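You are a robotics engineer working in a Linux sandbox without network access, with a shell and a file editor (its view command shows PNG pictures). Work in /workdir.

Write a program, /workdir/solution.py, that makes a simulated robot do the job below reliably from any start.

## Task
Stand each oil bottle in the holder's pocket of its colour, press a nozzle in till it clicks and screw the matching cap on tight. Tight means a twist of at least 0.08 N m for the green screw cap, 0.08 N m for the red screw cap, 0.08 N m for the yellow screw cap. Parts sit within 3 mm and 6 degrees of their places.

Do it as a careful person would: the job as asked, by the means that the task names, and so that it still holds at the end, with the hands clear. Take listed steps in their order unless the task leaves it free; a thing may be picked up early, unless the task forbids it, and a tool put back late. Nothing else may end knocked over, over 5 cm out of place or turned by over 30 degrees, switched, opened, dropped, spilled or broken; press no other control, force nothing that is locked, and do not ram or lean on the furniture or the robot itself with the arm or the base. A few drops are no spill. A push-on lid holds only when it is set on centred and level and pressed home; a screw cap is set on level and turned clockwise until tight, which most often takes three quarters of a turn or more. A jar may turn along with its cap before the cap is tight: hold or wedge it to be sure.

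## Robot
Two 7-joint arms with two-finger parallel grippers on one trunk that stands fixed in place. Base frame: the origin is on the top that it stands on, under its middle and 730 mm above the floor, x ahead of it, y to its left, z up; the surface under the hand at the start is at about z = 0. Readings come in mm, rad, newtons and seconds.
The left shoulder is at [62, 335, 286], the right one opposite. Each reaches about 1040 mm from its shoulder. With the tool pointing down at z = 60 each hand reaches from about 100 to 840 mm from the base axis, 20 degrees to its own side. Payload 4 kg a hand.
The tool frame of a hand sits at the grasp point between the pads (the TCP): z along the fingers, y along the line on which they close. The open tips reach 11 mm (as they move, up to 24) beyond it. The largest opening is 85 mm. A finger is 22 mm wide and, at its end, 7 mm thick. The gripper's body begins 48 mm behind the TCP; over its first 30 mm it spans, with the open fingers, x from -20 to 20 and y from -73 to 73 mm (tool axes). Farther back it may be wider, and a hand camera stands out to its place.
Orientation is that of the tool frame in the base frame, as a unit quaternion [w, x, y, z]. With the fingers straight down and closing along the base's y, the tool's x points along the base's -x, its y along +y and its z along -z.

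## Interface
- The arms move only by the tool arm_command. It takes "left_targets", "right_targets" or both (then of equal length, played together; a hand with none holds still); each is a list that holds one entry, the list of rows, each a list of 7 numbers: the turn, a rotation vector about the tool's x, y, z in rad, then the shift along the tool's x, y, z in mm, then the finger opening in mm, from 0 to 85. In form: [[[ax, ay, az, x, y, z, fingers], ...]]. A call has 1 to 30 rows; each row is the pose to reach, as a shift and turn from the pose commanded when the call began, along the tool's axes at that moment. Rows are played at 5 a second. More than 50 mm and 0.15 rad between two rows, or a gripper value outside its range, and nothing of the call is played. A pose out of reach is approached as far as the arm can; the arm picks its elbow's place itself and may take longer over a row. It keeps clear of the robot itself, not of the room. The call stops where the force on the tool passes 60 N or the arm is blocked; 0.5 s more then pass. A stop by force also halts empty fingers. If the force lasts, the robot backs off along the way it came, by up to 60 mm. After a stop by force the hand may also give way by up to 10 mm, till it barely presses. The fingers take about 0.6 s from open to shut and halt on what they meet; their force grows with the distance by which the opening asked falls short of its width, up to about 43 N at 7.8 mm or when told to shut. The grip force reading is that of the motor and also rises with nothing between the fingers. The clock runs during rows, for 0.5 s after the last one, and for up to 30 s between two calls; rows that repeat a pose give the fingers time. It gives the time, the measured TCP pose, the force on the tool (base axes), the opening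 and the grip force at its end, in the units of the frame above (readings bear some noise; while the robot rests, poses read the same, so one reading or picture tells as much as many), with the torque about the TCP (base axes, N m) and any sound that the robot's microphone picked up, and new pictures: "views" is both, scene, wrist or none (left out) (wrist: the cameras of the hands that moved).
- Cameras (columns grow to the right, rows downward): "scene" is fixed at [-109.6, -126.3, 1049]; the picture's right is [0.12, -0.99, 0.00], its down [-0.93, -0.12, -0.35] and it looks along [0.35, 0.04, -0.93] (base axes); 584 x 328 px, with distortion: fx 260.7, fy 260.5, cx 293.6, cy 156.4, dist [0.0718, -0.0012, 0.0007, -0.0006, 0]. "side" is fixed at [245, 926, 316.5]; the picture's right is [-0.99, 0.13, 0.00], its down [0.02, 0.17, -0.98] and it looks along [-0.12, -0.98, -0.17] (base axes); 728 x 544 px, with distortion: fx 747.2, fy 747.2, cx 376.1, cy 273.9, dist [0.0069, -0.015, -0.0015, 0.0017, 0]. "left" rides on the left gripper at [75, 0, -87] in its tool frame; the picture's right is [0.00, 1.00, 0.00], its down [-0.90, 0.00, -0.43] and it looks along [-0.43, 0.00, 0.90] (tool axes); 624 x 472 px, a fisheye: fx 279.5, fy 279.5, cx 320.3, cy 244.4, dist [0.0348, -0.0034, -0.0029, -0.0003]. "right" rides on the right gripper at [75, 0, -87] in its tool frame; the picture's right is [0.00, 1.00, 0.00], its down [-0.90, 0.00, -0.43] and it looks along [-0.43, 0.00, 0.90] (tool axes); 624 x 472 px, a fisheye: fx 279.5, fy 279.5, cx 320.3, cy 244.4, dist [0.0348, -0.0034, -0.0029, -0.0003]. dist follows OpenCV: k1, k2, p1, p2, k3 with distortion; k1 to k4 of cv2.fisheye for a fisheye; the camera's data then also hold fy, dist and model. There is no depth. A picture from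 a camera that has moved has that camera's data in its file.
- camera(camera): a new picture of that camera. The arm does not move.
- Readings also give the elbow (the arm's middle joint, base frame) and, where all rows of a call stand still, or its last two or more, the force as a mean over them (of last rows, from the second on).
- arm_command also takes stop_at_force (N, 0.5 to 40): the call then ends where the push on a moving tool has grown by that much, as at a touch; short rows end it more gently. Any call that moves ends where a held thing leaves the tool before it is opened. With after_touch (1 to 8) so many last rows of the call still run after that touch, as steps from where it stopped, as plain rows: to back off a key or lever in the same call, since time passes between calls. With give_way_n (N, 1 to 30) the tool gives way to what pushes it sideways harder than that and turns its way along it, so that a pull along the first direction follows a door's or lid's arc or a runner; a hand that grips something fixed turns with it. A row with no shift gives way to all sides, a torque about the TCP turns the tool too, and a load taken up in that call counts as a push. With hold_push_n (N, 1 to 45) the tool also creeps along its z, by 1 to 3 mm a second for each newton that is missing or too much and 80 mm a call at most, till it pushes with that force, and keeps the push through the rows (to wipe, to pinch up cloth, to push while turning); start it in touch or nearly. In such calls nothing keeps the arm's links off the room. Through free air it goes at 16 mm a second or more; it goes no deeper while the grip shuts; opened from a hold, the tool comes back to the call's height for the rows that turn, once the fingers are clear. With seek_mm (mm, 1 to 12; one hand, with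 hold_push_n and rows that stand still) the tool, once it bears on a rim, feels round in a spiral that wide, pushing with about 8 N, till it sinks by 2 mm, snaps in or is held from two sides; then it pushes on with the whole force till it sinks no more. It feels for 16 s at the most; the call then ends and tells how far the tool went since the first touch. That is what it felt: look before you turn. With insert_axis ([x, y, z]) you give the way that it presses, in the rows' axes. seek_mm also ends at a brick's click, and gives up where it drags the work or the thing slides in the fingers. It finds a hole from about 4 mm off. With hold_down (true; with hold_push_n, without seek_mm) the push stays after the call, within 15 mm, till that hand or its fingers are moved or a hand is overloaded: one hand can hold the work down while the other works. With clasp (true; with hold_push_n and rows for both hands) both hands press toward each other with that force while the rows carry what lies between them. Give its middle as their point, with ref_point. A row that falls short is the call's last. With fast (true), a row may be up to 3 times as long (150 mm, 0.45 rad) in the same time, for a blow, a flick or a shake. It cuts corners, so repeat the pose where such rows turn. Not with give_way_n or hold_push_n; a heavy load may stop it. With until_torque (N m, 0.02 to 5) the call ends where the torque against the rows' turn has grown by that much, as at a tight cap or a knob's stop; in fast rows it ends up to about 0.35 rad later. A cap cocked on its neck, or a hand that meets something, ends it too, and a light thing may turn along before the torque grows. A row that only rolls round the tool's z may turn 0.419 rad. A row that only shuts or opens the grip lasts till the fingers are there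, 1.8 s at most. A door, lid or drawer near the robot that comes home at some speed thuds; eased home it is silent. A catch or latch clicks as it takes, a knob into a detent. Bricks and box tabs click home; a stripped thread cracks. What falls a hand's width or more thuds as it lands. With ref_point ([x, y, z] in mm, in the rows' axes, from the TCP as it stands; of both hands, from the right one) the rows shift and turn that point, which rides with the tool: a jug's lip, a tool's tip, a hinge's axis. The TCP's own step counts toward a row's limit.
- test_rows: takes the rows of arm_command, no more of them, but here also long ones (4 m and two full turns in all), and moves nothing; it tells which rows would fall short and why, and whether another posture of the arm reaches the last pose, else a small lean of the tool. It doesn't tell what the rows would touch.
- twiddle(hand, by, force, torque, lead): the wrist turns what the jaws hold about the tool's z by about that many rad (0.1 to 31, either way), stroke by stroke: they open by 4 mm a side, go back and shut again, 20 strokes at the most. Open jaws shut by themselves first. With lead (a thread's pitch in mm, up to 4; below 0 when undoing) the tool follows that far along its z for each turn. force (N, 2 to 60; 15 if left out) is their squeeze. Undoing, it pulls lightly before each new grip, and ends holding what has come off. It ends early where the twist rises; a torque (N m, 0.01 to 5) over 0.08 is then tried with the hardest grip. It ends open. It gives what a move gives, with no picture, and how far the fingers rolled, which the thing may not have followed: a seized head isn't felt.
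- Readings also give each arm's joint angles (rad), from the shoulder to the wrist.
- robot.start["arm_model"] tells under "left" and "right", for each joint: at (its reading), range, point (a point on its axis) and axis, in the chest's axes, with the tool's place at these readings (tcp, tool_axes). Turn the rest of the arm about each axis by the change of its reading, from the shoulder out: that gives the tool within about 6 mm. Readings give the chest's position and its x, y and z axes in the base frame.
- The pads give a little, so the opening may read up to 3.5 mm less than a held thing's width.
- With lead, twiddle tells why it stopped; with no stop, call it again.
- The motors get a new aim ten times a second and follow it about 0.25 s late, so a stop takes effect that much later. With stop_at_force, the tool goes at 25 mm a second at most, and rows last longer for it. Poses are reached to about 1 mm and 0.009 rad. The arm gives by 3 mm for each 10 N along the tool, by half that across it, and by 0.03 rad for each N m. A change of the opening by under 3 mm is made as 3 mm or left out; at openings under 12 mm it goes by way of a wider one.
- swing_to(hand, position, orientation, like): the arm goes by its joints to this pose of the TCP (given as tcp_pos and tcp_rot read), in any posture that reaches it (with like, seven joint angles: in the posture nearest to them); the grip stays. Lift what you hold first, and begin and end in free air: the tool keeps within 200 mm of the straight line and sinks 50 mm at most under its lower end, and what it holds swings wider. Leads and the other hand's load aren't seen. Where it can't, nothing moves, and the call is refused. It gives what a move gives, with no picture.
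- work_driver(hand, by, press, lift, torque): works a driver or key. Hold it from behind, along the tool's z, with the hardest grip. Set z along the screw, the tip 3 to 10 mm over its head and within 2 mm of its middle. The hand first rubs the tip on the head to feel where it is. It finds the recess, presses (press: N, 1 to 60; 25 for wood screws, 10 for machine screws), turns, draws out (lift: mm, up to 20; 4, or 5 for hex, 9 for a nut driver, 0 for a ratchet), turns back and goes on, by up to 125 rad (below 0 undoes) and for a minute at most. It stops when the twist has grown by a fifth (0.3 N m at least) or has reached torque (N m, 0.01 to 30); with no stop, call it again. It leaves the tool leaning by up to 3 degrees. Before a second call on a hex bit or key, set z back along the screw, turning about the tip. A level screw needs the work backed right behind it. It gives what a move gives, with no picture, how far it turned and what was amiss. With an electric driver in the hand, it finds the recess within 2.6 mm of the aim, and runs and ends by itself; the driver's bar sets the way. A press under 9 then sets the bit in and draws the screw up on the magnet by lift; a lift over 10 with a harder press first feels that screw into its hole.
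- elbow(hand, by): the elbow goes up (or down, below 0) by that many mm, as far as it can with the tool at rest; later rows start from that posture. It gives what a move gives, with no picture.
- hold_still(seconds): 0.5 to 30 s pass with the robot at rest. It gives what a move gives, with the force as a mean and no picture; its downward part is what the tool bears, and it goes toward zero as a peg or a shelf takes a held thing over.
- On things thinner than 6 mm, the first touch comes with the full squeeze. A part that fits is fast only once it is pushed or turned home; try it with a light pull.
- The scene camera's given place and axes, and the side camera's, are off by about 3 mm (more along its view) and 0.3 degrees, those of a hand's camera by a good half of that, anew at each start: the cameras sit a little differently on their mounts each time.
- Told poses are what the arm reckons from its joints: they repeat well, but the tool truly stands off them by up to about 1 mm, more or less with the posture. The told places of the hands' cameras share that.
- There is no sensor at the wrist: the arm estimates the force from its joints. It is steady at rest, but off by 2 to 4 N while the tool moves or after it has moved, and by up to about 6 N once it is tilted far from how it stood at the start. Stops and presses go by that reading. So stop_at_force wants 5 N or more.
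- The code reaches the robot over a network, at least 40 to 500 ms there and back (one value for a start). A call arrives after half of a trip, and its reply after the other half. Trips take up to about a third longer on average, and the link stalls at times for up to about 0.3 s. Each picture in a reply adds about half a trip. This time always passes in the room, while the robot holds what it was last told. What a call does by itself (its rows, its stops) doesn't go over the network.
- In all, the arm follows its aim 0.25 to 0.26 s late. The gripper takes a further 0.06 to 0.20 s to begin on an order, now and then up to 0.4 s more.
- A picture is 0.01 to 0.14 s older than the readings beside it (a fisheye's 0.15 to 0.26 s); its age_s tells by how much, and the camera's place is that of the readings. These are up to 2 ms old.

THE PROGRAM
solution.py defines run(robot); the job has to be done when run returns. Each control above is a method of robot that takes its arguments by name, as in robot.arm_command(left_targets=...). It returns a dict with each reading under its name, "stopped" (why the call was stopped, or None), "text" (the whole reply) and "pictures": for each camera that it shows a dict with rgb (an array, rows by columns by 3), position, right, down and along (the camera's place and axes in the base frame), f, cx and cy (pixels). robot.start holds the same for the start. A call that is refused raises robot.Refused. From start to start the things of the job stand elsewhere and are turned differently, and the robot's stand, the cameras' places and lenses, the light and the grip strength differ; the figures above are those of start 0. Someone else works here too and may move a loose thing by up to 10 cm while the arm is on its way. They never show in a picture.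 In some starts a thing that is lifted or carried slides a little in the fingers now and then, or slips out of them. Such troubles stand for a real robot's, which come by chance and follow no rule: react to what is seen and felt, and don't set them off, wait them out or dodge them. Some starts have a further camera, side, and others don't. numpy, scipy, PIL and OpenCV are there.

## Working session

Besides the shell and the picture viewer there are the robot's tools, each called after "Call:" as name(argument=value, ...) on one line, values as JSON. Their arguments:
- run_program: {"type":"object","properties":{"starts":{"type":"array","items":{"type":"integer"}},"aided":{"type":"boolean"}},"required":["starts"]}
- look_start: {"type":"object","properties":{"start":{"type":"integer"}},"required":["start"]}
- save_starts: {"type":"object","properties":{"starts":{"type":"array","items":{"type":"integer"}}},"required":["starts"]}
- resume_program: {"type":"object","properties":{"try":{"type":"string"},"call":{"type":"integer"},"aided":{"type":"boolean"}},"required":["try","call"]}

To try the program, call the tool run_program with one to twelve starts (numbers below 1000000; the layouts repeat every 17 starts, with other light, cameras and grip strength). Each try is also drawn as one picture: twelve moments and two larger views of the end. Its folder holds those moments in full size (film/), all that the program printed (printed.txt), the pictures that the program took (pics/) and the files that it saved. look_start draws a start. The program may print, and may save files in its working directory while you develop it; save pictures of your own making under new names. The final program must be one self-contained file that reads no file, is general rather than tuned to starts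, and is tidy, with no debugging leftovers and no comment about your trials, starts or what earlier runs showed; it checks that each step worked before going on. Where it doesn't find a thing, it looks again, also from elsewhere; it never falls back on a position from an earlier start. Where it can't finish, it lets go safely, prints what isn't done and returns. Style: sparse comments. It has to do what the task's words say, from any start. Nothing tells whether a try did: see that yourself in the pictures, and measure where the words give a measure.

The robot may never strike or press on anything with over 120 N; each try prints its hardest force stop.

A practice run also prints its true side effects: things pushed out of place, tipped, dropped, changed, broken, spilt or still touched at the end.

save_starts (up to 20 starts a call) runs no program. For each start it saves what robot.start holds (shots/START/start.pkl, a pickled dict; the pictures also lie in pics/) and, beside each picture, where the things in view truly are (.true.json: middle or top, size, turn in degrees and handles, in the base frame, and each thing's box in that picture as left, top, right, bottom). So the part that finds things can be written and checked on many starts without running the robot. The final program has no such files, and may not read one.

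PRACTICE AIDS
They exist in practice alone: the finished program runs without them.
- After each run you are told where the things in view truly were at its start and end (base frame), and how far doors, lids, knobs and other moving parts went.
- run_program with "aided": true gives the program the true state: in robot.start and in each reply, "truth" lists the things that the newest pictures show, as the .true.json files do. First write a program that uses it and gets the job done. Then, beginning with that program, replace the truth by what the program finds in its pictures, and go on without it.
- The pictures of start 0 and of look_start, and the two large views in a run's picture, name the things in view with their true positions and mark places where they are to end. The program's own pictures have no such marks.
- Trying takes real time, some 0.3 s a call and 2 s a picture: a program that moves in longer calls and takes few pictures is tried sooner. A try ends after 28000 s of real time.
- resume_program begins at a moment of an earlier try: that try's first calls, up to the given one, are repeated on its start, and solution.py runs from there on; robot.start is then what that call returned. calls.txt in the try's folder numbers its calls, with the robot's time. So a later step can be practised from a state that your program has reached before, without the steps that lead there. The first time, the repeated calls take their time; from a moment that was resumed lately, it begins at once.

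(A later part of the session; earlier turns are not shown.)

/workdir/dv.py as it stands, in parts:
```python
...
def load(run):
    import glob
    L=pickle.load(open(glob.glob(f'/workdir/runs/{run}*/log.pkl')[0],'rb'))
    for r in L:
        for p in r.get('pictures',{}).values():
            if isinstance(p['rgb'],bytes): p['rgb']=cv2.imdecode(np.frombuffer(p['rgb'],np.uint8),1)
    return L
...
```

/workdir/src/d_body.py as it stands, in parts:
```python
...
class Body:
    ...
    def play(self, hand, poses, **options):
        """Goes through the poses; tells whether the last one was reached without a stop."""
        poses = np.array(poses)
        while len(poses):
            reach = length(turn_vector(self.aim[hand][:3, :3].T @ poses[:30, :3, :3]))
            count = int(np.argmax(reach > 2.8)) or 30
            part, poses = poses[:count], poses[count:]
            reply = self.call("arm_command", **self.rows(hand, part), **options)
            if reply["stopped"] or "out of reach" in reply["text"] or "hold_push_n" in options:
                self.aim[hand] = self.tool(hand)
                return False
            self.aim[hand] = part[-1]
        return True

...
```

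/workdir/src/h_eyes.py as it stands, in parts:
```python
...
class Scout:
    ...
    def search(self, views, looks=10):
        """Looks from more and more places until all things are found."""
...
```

```bash
cd /workdir && sed -n '159,199p' runs/019_start69/out.txt | cut -c1-200 | sed 's/arm_command //'; echo; sed -n '438,476p' runs/019_start70/out.txt | cut -c1-170 | sed 's/arm_command //'
```

```text
  # ===== white nozzle right to red bottle tilts 50 40
  .[172] t400.5 swing_to right  p[497.7, -295.0, 208.3] tilt50 F[0.7, 1.3, -1.2] w15.1/0.1 dq 0.00  
  .[175] t405.5 right  p[498.9, -295.6, 60.3] tilt50 F[-0.7, -2.3, 0.3] w36.5/0.0  
  # close white nozzle 0.67 1.0 [-1.2  1.2  0. ] [0.  1.4 0. ]
  .[178] t408.5 right  p[499.9, -293.0, 60.3] tilt50 F[0.1, -1.9, -0.5] w36.5/0.0  
  .[179] t411.7 right {'stop_at_force': 8} p[470.7, -263.0, 25.3] tilt50 F[0.0, -3.4, 0.0] w36.5/0.1  
  .[180] t413.3 right  p[471.4, -262.8, 25.1] tilt50 F[0.3, -2.1, -0.6] w18.0/17.1  
  # width 18.0 18.0
  .[181] t414.5 right  p[470.8, -262.1, 40.6] tilt50 F[-1.6, -1.0, -0.7] w18.0/17.6  
  .[182] t419.4 right  p[408.7, -27.8, 173.3] tilt40 F[-1.2, 0.6, -0.2] w18.0/17.1  
  # off nozzle 1.0 2.0
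  # hand white nozzle - TRUE [-0.4 -0.1 -0. ] tilt 21 (expected 0)
  .[183] t421.6 right {'stop_at_force': 6} p[408.4, -27.8, 154.2] tilt40 F[-2.8, 2.2, -0.3] w18.0/17.4 stopped in row 7 (right hand): the force on the tool changed by as muc 
  # lower 3.7
  .[184] t423.2 right  p[409.0, -28.4, 154.5] tilt40 F[-2.8, 1.5, -0.8] w18.0/46.9  
  .[185] t424.6 right  p[409.0, -27.9, 154.5] tilt40 F[-3.3, 1.7, 3.0] w18.0/46.8  
  .[186] t426.0 right  p[408.6, -27.7, 154.5] tilt40 F[-3.3, 2.2, 6.9] w18.0/46.9  
  .[187] t427.4 right  p[408.8, -27.3, 154.4] tilt40 F[-5.4, 2.5, 13.7] w18.0/46.8  
  .[188] t428.8 right  p[409.0, -26.8, 154.0] tilt40 F[-6.8, 1.9, 18.1] w18.0/46.8  
  .[189] t429.8 right  p[409.3, -27.6, 154.4] tilt40 F[-1.9, 2.8, -0.7] w18.0/46.7  
  # push 0.5 False
  .[190] t447.2 right {'hold_push_n': 12, 'seek_mm': 4, 'insert_axis': [-0.6414160609055014, 0.0015362396533859513, 0.7671916819023769]} p[402.9, -27.6, 153.9] tilt40 F[0.4, -2.0, 5.2] w17
  .[191] t448.6 right  p[402.9, -26.2, 153.9] tilt40 F[0.9, -0.4, 9.8] w17.7/46.1  
  .[192] t450.0 right  p[403.8, -25.4, 153.6] tilt40 F[0.9, 0.6, 14.4] w17.7/46.4  
  .[193] t451.4 right  p[403.9, -25.3, 153.5] tilt40 F[0.6, 0.9, 16.6] w17.7/47.1  
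  .[194] t452.8 right  p[403.9, -25.1, 153.4] tilt41 F[-0.9, 0.4, 23.5] w17.7/47.0  
  .[195] t454.2 right  p[403.9, -25.1, 153.2] tilt41 F[-2.1, -0.3, 27.6] w17.7/46.7  
  .[196] t455.6 right  p[403.9, -25.1, 153.1] tilt41 F[-2.9, -0.8, 32.3] w17.7/46.9  
  .[197] t456.6 right  p[404.2, -25.2, 153.3] tilt40 F[0.1, -1.4, 4.0] w17.7/47.0  
  # push 0.8 False
  .[198] t458.6 right  p[404.4, -25.3, 153.3] tilt40 F[0.0, -0.8, -2.5] w30.4/0.0  
  .[199] t460.1 right  p[377.2, 0.4, 191.9] tilt40 F[-0.5, -0.8, -0.9] w30.4/0.0  
  .[202] t465.2 swing_to right  p[387.3, -17.5, 245.9] tilt29 F[-0.9, -0.3, -2.1] w30.4/0.0 dq 0.01  
  .[203] t470.0 swing_to right  p[420.0, -40.3, 225.7] tilt0 F[-0.9, -1.5, -1.8] w30.4/0.0 dq 0.01  
  .[204] t471.8 right  p[419.9, -40.2, 225.6] tilt0 F[-0.9, -1.3, -1.9] w45.5/0.1  
  .[207] t476.1 right  p[419.9, -40.2, 225.6] tilt0 F[-0.4, -1.7, -1.7] w0.0/37.0  
  .[208] t477.3 right  p[420.3, -40.4, 189.7] tilt0 F[-0.8, 0.5, 0.1] w0.0/37.8  
  .[209] t479.9 right {'stop_at_force': 6} p[420.4, -40.0, 165.7] tilt0 F[-0.6, -0.8, 1.6] w0.0/37.6 stopped in row 7 (right hand): the force on the tool changed by as muc 
  # lower -4.3
  .[210] t481.5 right  p[419.3, -40.7, 199.9] tilt0 F[-0.5, -0.3, -1.0] w0.0/37.9  
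the nozzle is not on the red bottle; trying again

  # ===== white nozzle left to red bottle tilts 0 0
  .[572] t1714.7 swing_to left  p[355.5, -184.6, 311.3] tilt45 F[-1.1, 1.2, -0.7] w14.7/0.0 dq 0.05  
  .[573] t1716.8 swing_to left  p[374.5, -215.7, 225.3] tilt25 F[0.0, 1.2, 2.5] w14.7/0.1 dq 0.01  
  .[574] t1718.9 swing_to left  p[346.3, -240.9, 208.5] tilt0 F[1.2, 1.6, 2.7] w14.7/0.0 dq 0.01  
  .[577] t1722.7 left  p[346.4, -241.1, 88.8] tilt0 F[-0.5, -1.5, 2.1] w35.5/0.1  
  # close white nozzle 0.89 1.0 [0.1 0.  0. ] [0.2 0.1 0. ]
  .[580] t1725.3 left  p[346.3, -240.8, 88.5] tilt0 F[-1.2, -1.8, 1.1] w35.5/0.1  
  .[581] t1728.3 left {'stop_at_force': 8} p[346.5, -240.5, 33.0] tilt0 F[-0.6, 1.0, 2.6] w35.5/0.1  
  .[582] t1730.2 left  p[346.5, -240.5, 33.0] tilt0 F[-0.5, 1.0, 2.8] w17.9/17.4  
  # width 17.9 18.0
  .[583] t1731.2 left  p[346.3, -240.4, 48.5] tilt0 F[-0.4, 0.1, 2.4] w17.9/17.9  
  .[584] t1734.4 left  p[260.3, -120.8, 174.6] tilt0 F[0.6, 0.3, 1.9] w17.9/17.5  
  .[585] t1736.3 left {'stop_at_force': 6} p[260.4, -121.2, 158.8] tilt0 F[-0.6, 0.0, 3.5] w17.9/18.2 stopped in row 6 (left hand): the force on the tool chan
  # lower 6.5
  .[586] t1737.7 left  p[260.4, -121.2, 158.8] tilt0 F[-0.5, -0.1, 3.2] w17.9/47.5  
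  .[587] t1738.9 left  p[260.5, -121.6, 158.8] tilt0 F[-0.9, 1.0, 5.9] w17.9/47.7  
  .[588] t1740.1 left  p[260.6, -121.5, 158.8] tilt0 F[-1.0, 1.3, 9.3] w17.9/47.7  
  .[589] t1741.4 left  p[260.7, -121.6, 158.8] tilt0 F[-1.3, 1.8, 12.8] w17.9/48.3  
  .[590] t1742.6 left  p[261.3, -121.6, 158.8] tilt0 F[-1.9, 3.5, 18.2] w17.9/48.2  
  .[591] t1743.8 left  p[261.3, -121.8, 158.8] tilt0 F[-1.4, 4.5, 21.7] w17.9/48.0  
  .[592] t1744.6 left  p[261.1, -121.2, 158.9] tilt0 F[-1.1, 0.0, 3.9] w17.9/47.9  
  # push 0.0 False
  .[593] t1761.8 left {'hold_push_n': 12, 'seek_mm': 4, 'insert_axis': [-0.002494869823969743, 0.0037103192253908996, 0.9999900045279491]} p[262.2, -122.1, 15
  .[594] t1763.0 left  p[262.4, -122.5, 158.8] tilt0 F[-2.3, 1.4, 14.1] w17.9/47.4  
  .[595] t1764.2 left  p[262.7, -123.3, 158.9] tilt0 F[-1.8, 1.5, 16.6] w17.9/47.8  
  .[596] t1765.4 left  p[262.4, -123.7, 158.9] tilt0 F[-2.2, 1.4, 20.9] w17.9/48.2  
  .[597] t1766.6 left  p[263.3, -124.5, 159.0] tilt1 F[-2.5, 2.1, 23.9] w17.9/47.9  
  .[598] t1767.8 left  p[263.5, -124.3, 158.9] tilt1 F[-1.5, 2.0, 29.2] w17.9/48.2  
  .[599] t1769.0 left  p[263.4, -125.2, 158.7] tilt1 F[-1.4, 3.0, 31.6] w17.9/48.0  
  .[600] t1770.3 left  p[263.3, -125.0, 158.2] tilt1 F[-1.6, 3.8, 33.4] w17.9/47.9  
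  .[601] t1771.5 left  p[263.0, -125.7, 154.8] tilt1 F[-2.3, 1.5, 31.6] w17.6/47.8  
  .[602] t1772.7 left  p[263.5, -125.3, 153.2] tilt1 F[-2.9, 1.9, 32.2] w17.6/47.5  
  .[603] t1773.9 left  p[263.1, -125.5, 151.0] tilt1 F[-1.8, 2.2, 32.8] w17.6/48.0  
  .[604] t1775.1 left  p[263.5, -125.8, 151.1] tilt1 F[-2.5, 2.5, 36.8] w17.6/47.5  
  .[605] t1776.3 left  p[263.6, -125.8, 151.1] tilt1 F[-3.1, 3.4, 40.4] w17.6/47.6  
  .[606] t1777.1 left  p[263.7, -125.5, 151.0] tilt0 F[-0.7, 0.4, 9.5] w17.6/47.8  
  # push 7.6 False
  .[607] t1779.0 left  p[263.7, -125.4, 150.8] tilt0 F[-0.5, -0.9, 2.5] w30.1/0.1  
  .[608] t1780.5 left  p[263.5, -124.9, 201.4] tilt0 F[-1.0, -0.5, 1.3] w30.1/0.1  
```

```bash
cd /workdir && cat > tr.py <<'E'
# usage: tr.py run regex k1 k2 ...  truth of things (newest sighting at or before call k)
import sys,glob,pickle,re
L=pickle.load(open(glob.glob(f'/workdir/runs/{sys.argv[1]}*/log.pkl')[0],'rb'))
for k in map(int,sys.argv[3:]):
    print(k,L[k].get('call'),'; '.join(f"{t['name'].split()[0]} {t['name'].split()[-1]} {[int(c) for c in t['centre']]} t{t.get('tilt')} y{t.get('yaw',t.get('turn'))}" for t in L[k].get('truth') or [] if re.search(sys.argv[2],t['name'])))
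E
python3 - <<'E'
import pickle
L=pickle.load(open('/workdir/runs/019_start70/log.pkl','rb'))
print(L[584]['truth'][0])
E
python3 tr.py 019_start70 'hibiscus|white noz' 576 584 585 593 600 606 610; sed -n '403,420p' runs/019_start70/out.txt | cut -c1-150; sed -n '451,497p' runs/019_start74/out.txt | cut -c1-150 | grep -v swing
```

```text
576 camera 
584 arm_command 
585 arm_command hibiscus bottle [259, -121, 67] t180 y90.0; white nozzle [262, -121, 140] t0 y-34.0; white nozzle [260, -205, 132] t1 y88.0; white nozzle [213, -168, 9] t90 y-2.0
593 arm_command hibiscus bottle [261, -120, 67] t179 y90.0; white nozzle [263, -122, 140] t0 y-33.0; white nozzle [260, -205, 132] t1 y88.0; white nozzle [213, -168, 9] t90 y-2.0
600 arm_command hibiscus bottle [261, -122, 67] t178 y90.0; white nozzle [265, -125, 140] t1 y-36.0; white nozzle [260, -205, 132] t1 y88.0; white nozzle [213, -168, 9] t90 y-2.0
606 arm_command hibiscus bottle [261, -121, 67] t178 y90.0; white nozzle [265, -125, 140] t1 y-41.0; white nozzle [260, -205, 132] t1 y88.0; white nozzle [213, -168, 9] t90 y-2.0
610 camera hibiscus bottle [260, -120, 67] t180 y90.0; white nozzle [264, -125, 140] t0 y-41.0; white nozzle [260, -205, 132] t1 y88.0; white nozzle [213, -168, 9] t90 y-2.0
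  # ===== red bottle left to white holder tilts 50 40
  .[533] t1640.8 swing_to left  p[293.3, 87.2, 204.4] tilt50 F[-0.3, -1.1, 2.3] w85.1/0.1 dq 0.02  
  .[536] t1644.5 arm_command left  p[294.9, 86.5, 69.8] tilt50 F[0.0, -0.6, 1.8] w64.3/0.1  
  # close red bottle 0.54 1.0 [ 0.6 -0.5  0. ] [0.5 0.1 0. ]
  .[539] t1646.9 arm_command left  p[293.1, 88.7, 69.6] tilt50 F[-1.4, -0.4, 2.6] w64.3/0.0  
  .[540] t1650.3 arm_command left {'stop_at_force': 8} p[326.2, 131.3, 24.8] tilt50 F[-1.1, -0.8, 2.8] w64.3/0.1  
  .[541] t1652.2 arm_command left  p[325.6, 130.9, 24.5] tilt50 F[-1.3, -0.4, 3.6] w46.4/18.0  
  # width 46.4 46.0
  .[542] t1653.2 arm_command left  p[325.5, 130.5, 39.2] tilt50 F[-0.9, -1.5, -0.5] w46.4/18.5  
  .[543] t1658.8 arm_command left  p[270.2, -121.3, 164.6] tilt40 F[-1.7, 1.7, 1.6] w46.4/18.1  
  # hand red bottle - TRUE [2.7 0.8 2.8] tilt 179 (expected 0)
  .[544] t1663.2 arm_command left {'stop_at_force': 6} p[269.9, -120.5, 99.6] tilt40 F[-0.5, 0.0, 3.9] w46.1/17.1 stopped in row 19 (left hand): the f
  # lower 3.9
  .[545] t1664.6 arm_command left  p[270.1, -121.2, 99.6] tilt40 F[-0.7, -0.2, 2.7] w58.2/0.1  
  .[546] t1666.2 arm_command left  p[315.6, -121.4, 152.6] tilt40 F[-1.3, 0.0, 0.8] w58.2/0.1  
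  .[549] t1669.8 arm_command left  p[314.8, -121.3, 202.4] tilt40 F[-2.1, -0.1, 2.2] w58.2/0.0  
  .[550] t1671.4 arm_command left  p[314.9, -121.4, 202.4] tilt40 F[-2.1, -0.2, 2.2] w85.1/0.0  
  .[551] t1674.1 swing_to left  p[300.1, -100.1, 195.1] tilt0 F[-1.0, 0.8, 1.5] w85.1/0.0 dq 0.01  
  # ===== yellow bottle right to white holder tilts 40 50
  .[554] t1605.9 arm_command right  p[419.0, -87.8, 79.4] tilt40 F[1.2, 0.8, 1.8] w64.4/0.0  
  # close yellow bottle 0.74 1.0 [-0.4  0.   0. ] [-1.7  1.2  0. ]
  .[557] t1609.1 arm_command right  p[419.7, -87.0, 79.7] tilt40 F[1.3, 0.7, 1.8] w64.4/0.0  
  .[558] t1612.8 arm_command right {'stop_at_force': 8} p[400.8, -45.9, 25.9] tilt40 F[0.7, 1.1, 1.4] w64.4/0.0  
  .[559] t1614.4 arm_command right  p[401.8, -45.3, 26.1] tilt40 F[0.7, 1.1, 1.0] w46.0/18.8  
  # width 46.0 46.0
  .[560] t1615.6 arm_command right  p[401.6, -45.8, 40.9] tilt40 F[-0.2, 1.9, -0.4] w46.0/18.9  
  .[561] t1622.4 arm_command right  p[271.7, 44.7, 162.6] tilt50 F[-0.4, 1.8, 0.7] w46.0/19.2  
  # hand yellow bottle - TRUE [ 0.8  0.6 -0.7] tilt 0 (expected 0)
  .[562] t1627.2 arm_command right {'stop_at_force': 6} p[271.7, 45.1, 94.9] tilt50 F[1.5, 1.8, 3.3] w46.0/19.0 stopped in row 19 (right hand): the fo
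  # lower 0.5
  .[563] t1628.8 arm_command right  p[271.7, 45.1, 94.8] tilt50 F[1.6, 2.1, 3.0] w58.3/0.1  
  .[564] t1630.8 arm_command right  p[326.0, 44.3, 140.1] tilt50 F[-0.6, 2.2, 2.9] w58.3/0.0  
  # ===== white nozzle left to yellow bottle tilts 50 40
  .[567] t1635.1 arm_command right  p[325.7, 44.8, 203.7] tilt50 F[-0.6, 1.4, 1.1] w58.3/0.1  
  .[578] t1667.7 arm_command left  p[22.1, -134.7, 60.3] tilt50 F[-0.3, -1.7, 0.3] w36.5/0.0  
  # close white nozzle 0.84 1.0 [-0.7 -0.3  0. ] [-2.3 -1.3  0. ]
  .[581] t1670.9 arm_command left  p[21.2, -133.2, 60.7] tilt50 F[-0.1, -1.9, 0.0] w36.5/0.0  
  .[582] t1674.3 arm_command left {'stop_at_force': 8} p[57.0, -111.2, 25.7] tilt50 F[-0.9, -1.4, -0.7] w36.5/0.2  
  .[583] t1676.3 arm_command left  p[56.8, -111.3, 25.9] tilt50 F[-0.8, -1.6, -0.7] w17.7/16.8  
  # width 17.7 18.0
  .[584] t1677.5 arm_command left  p[56.7, -111.1, 40.4] tilt50 F[0.9, -1.5, -1.8] w17.7/17.1  
  .[585] t1682.5 arm_command left  p[271.6, 53.4, 172.9] tilt40 F[-2.9, 0.8, -1.0] w17.7/16.7  
  # off nozzle -4.0 2.0
  # hand white nozzle - TRUE [-0.4  0.6  2.1] tilt 0 (expected 0)
  .[586] t1684.4 arm_command left {'stop_at_force': 6} p[271.5, 53.4, 160.0] tilt40 F[-2.1, -0.2, 1.7] w17.7/17.0 stopped in row 5 (left hand): the fo
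  .[587] t1685.7 arm_command left {'stop_at_force': 6} p[271.5, 53.3, 160.0] tilt40 F[-1.5, 0.3, 0.3] w17.7/16.5 stopped in row 2 (left hand): the for
  # lower 9.5
  .[588] t1687.3 arm_command left  p[271.6, 53.3, 159.9] tilt40 F[-1.8, 0.3, -0.3] w17.7/47.9  
  .[589] t1688.8 arm_command left  p[271.9, 53.3, 159.9] tilt40 F[-1.5, 1.1, 5.0] w17.7/47.5  
  .[590] t1690.2 arm_command left  p[271.7, 53.3, 159.9] tilt40 F[-0.8, 1.1, 10.2] w17.7/47.6  
  .[591] t1691.6 arm_command left  p[272.0, 53.0, 159.6] tilt40 F[-2.6, 0.5, 14.3] w17.7/48.5  
  .[592] t1693.0 arm_command left  p[272.1, 52.9, 159.5] tilt41 F[-2.1, 1.1, 21.8] w17.7/48.4  
  .[593] t1694.0 arm_command left  p[272.0, 52.9, 159.8] tilt40 F[-3.5, -1.5, 0.9] w17.7/47.8  
  # push 0.4 False
  .[594] t1711.3 arm_command left {'hold_push_n': 12, 'seek_mm': 4, 'insert_axis': [-0.6426160021193537, 0.004478634016624933, 0.7661753165284589]} p[
the white nozzle slipped out of the left hand; trying againTraceback (most recent call last):
  File "<stdin>", line 3, in <module>
IndexError: list index out of range
```

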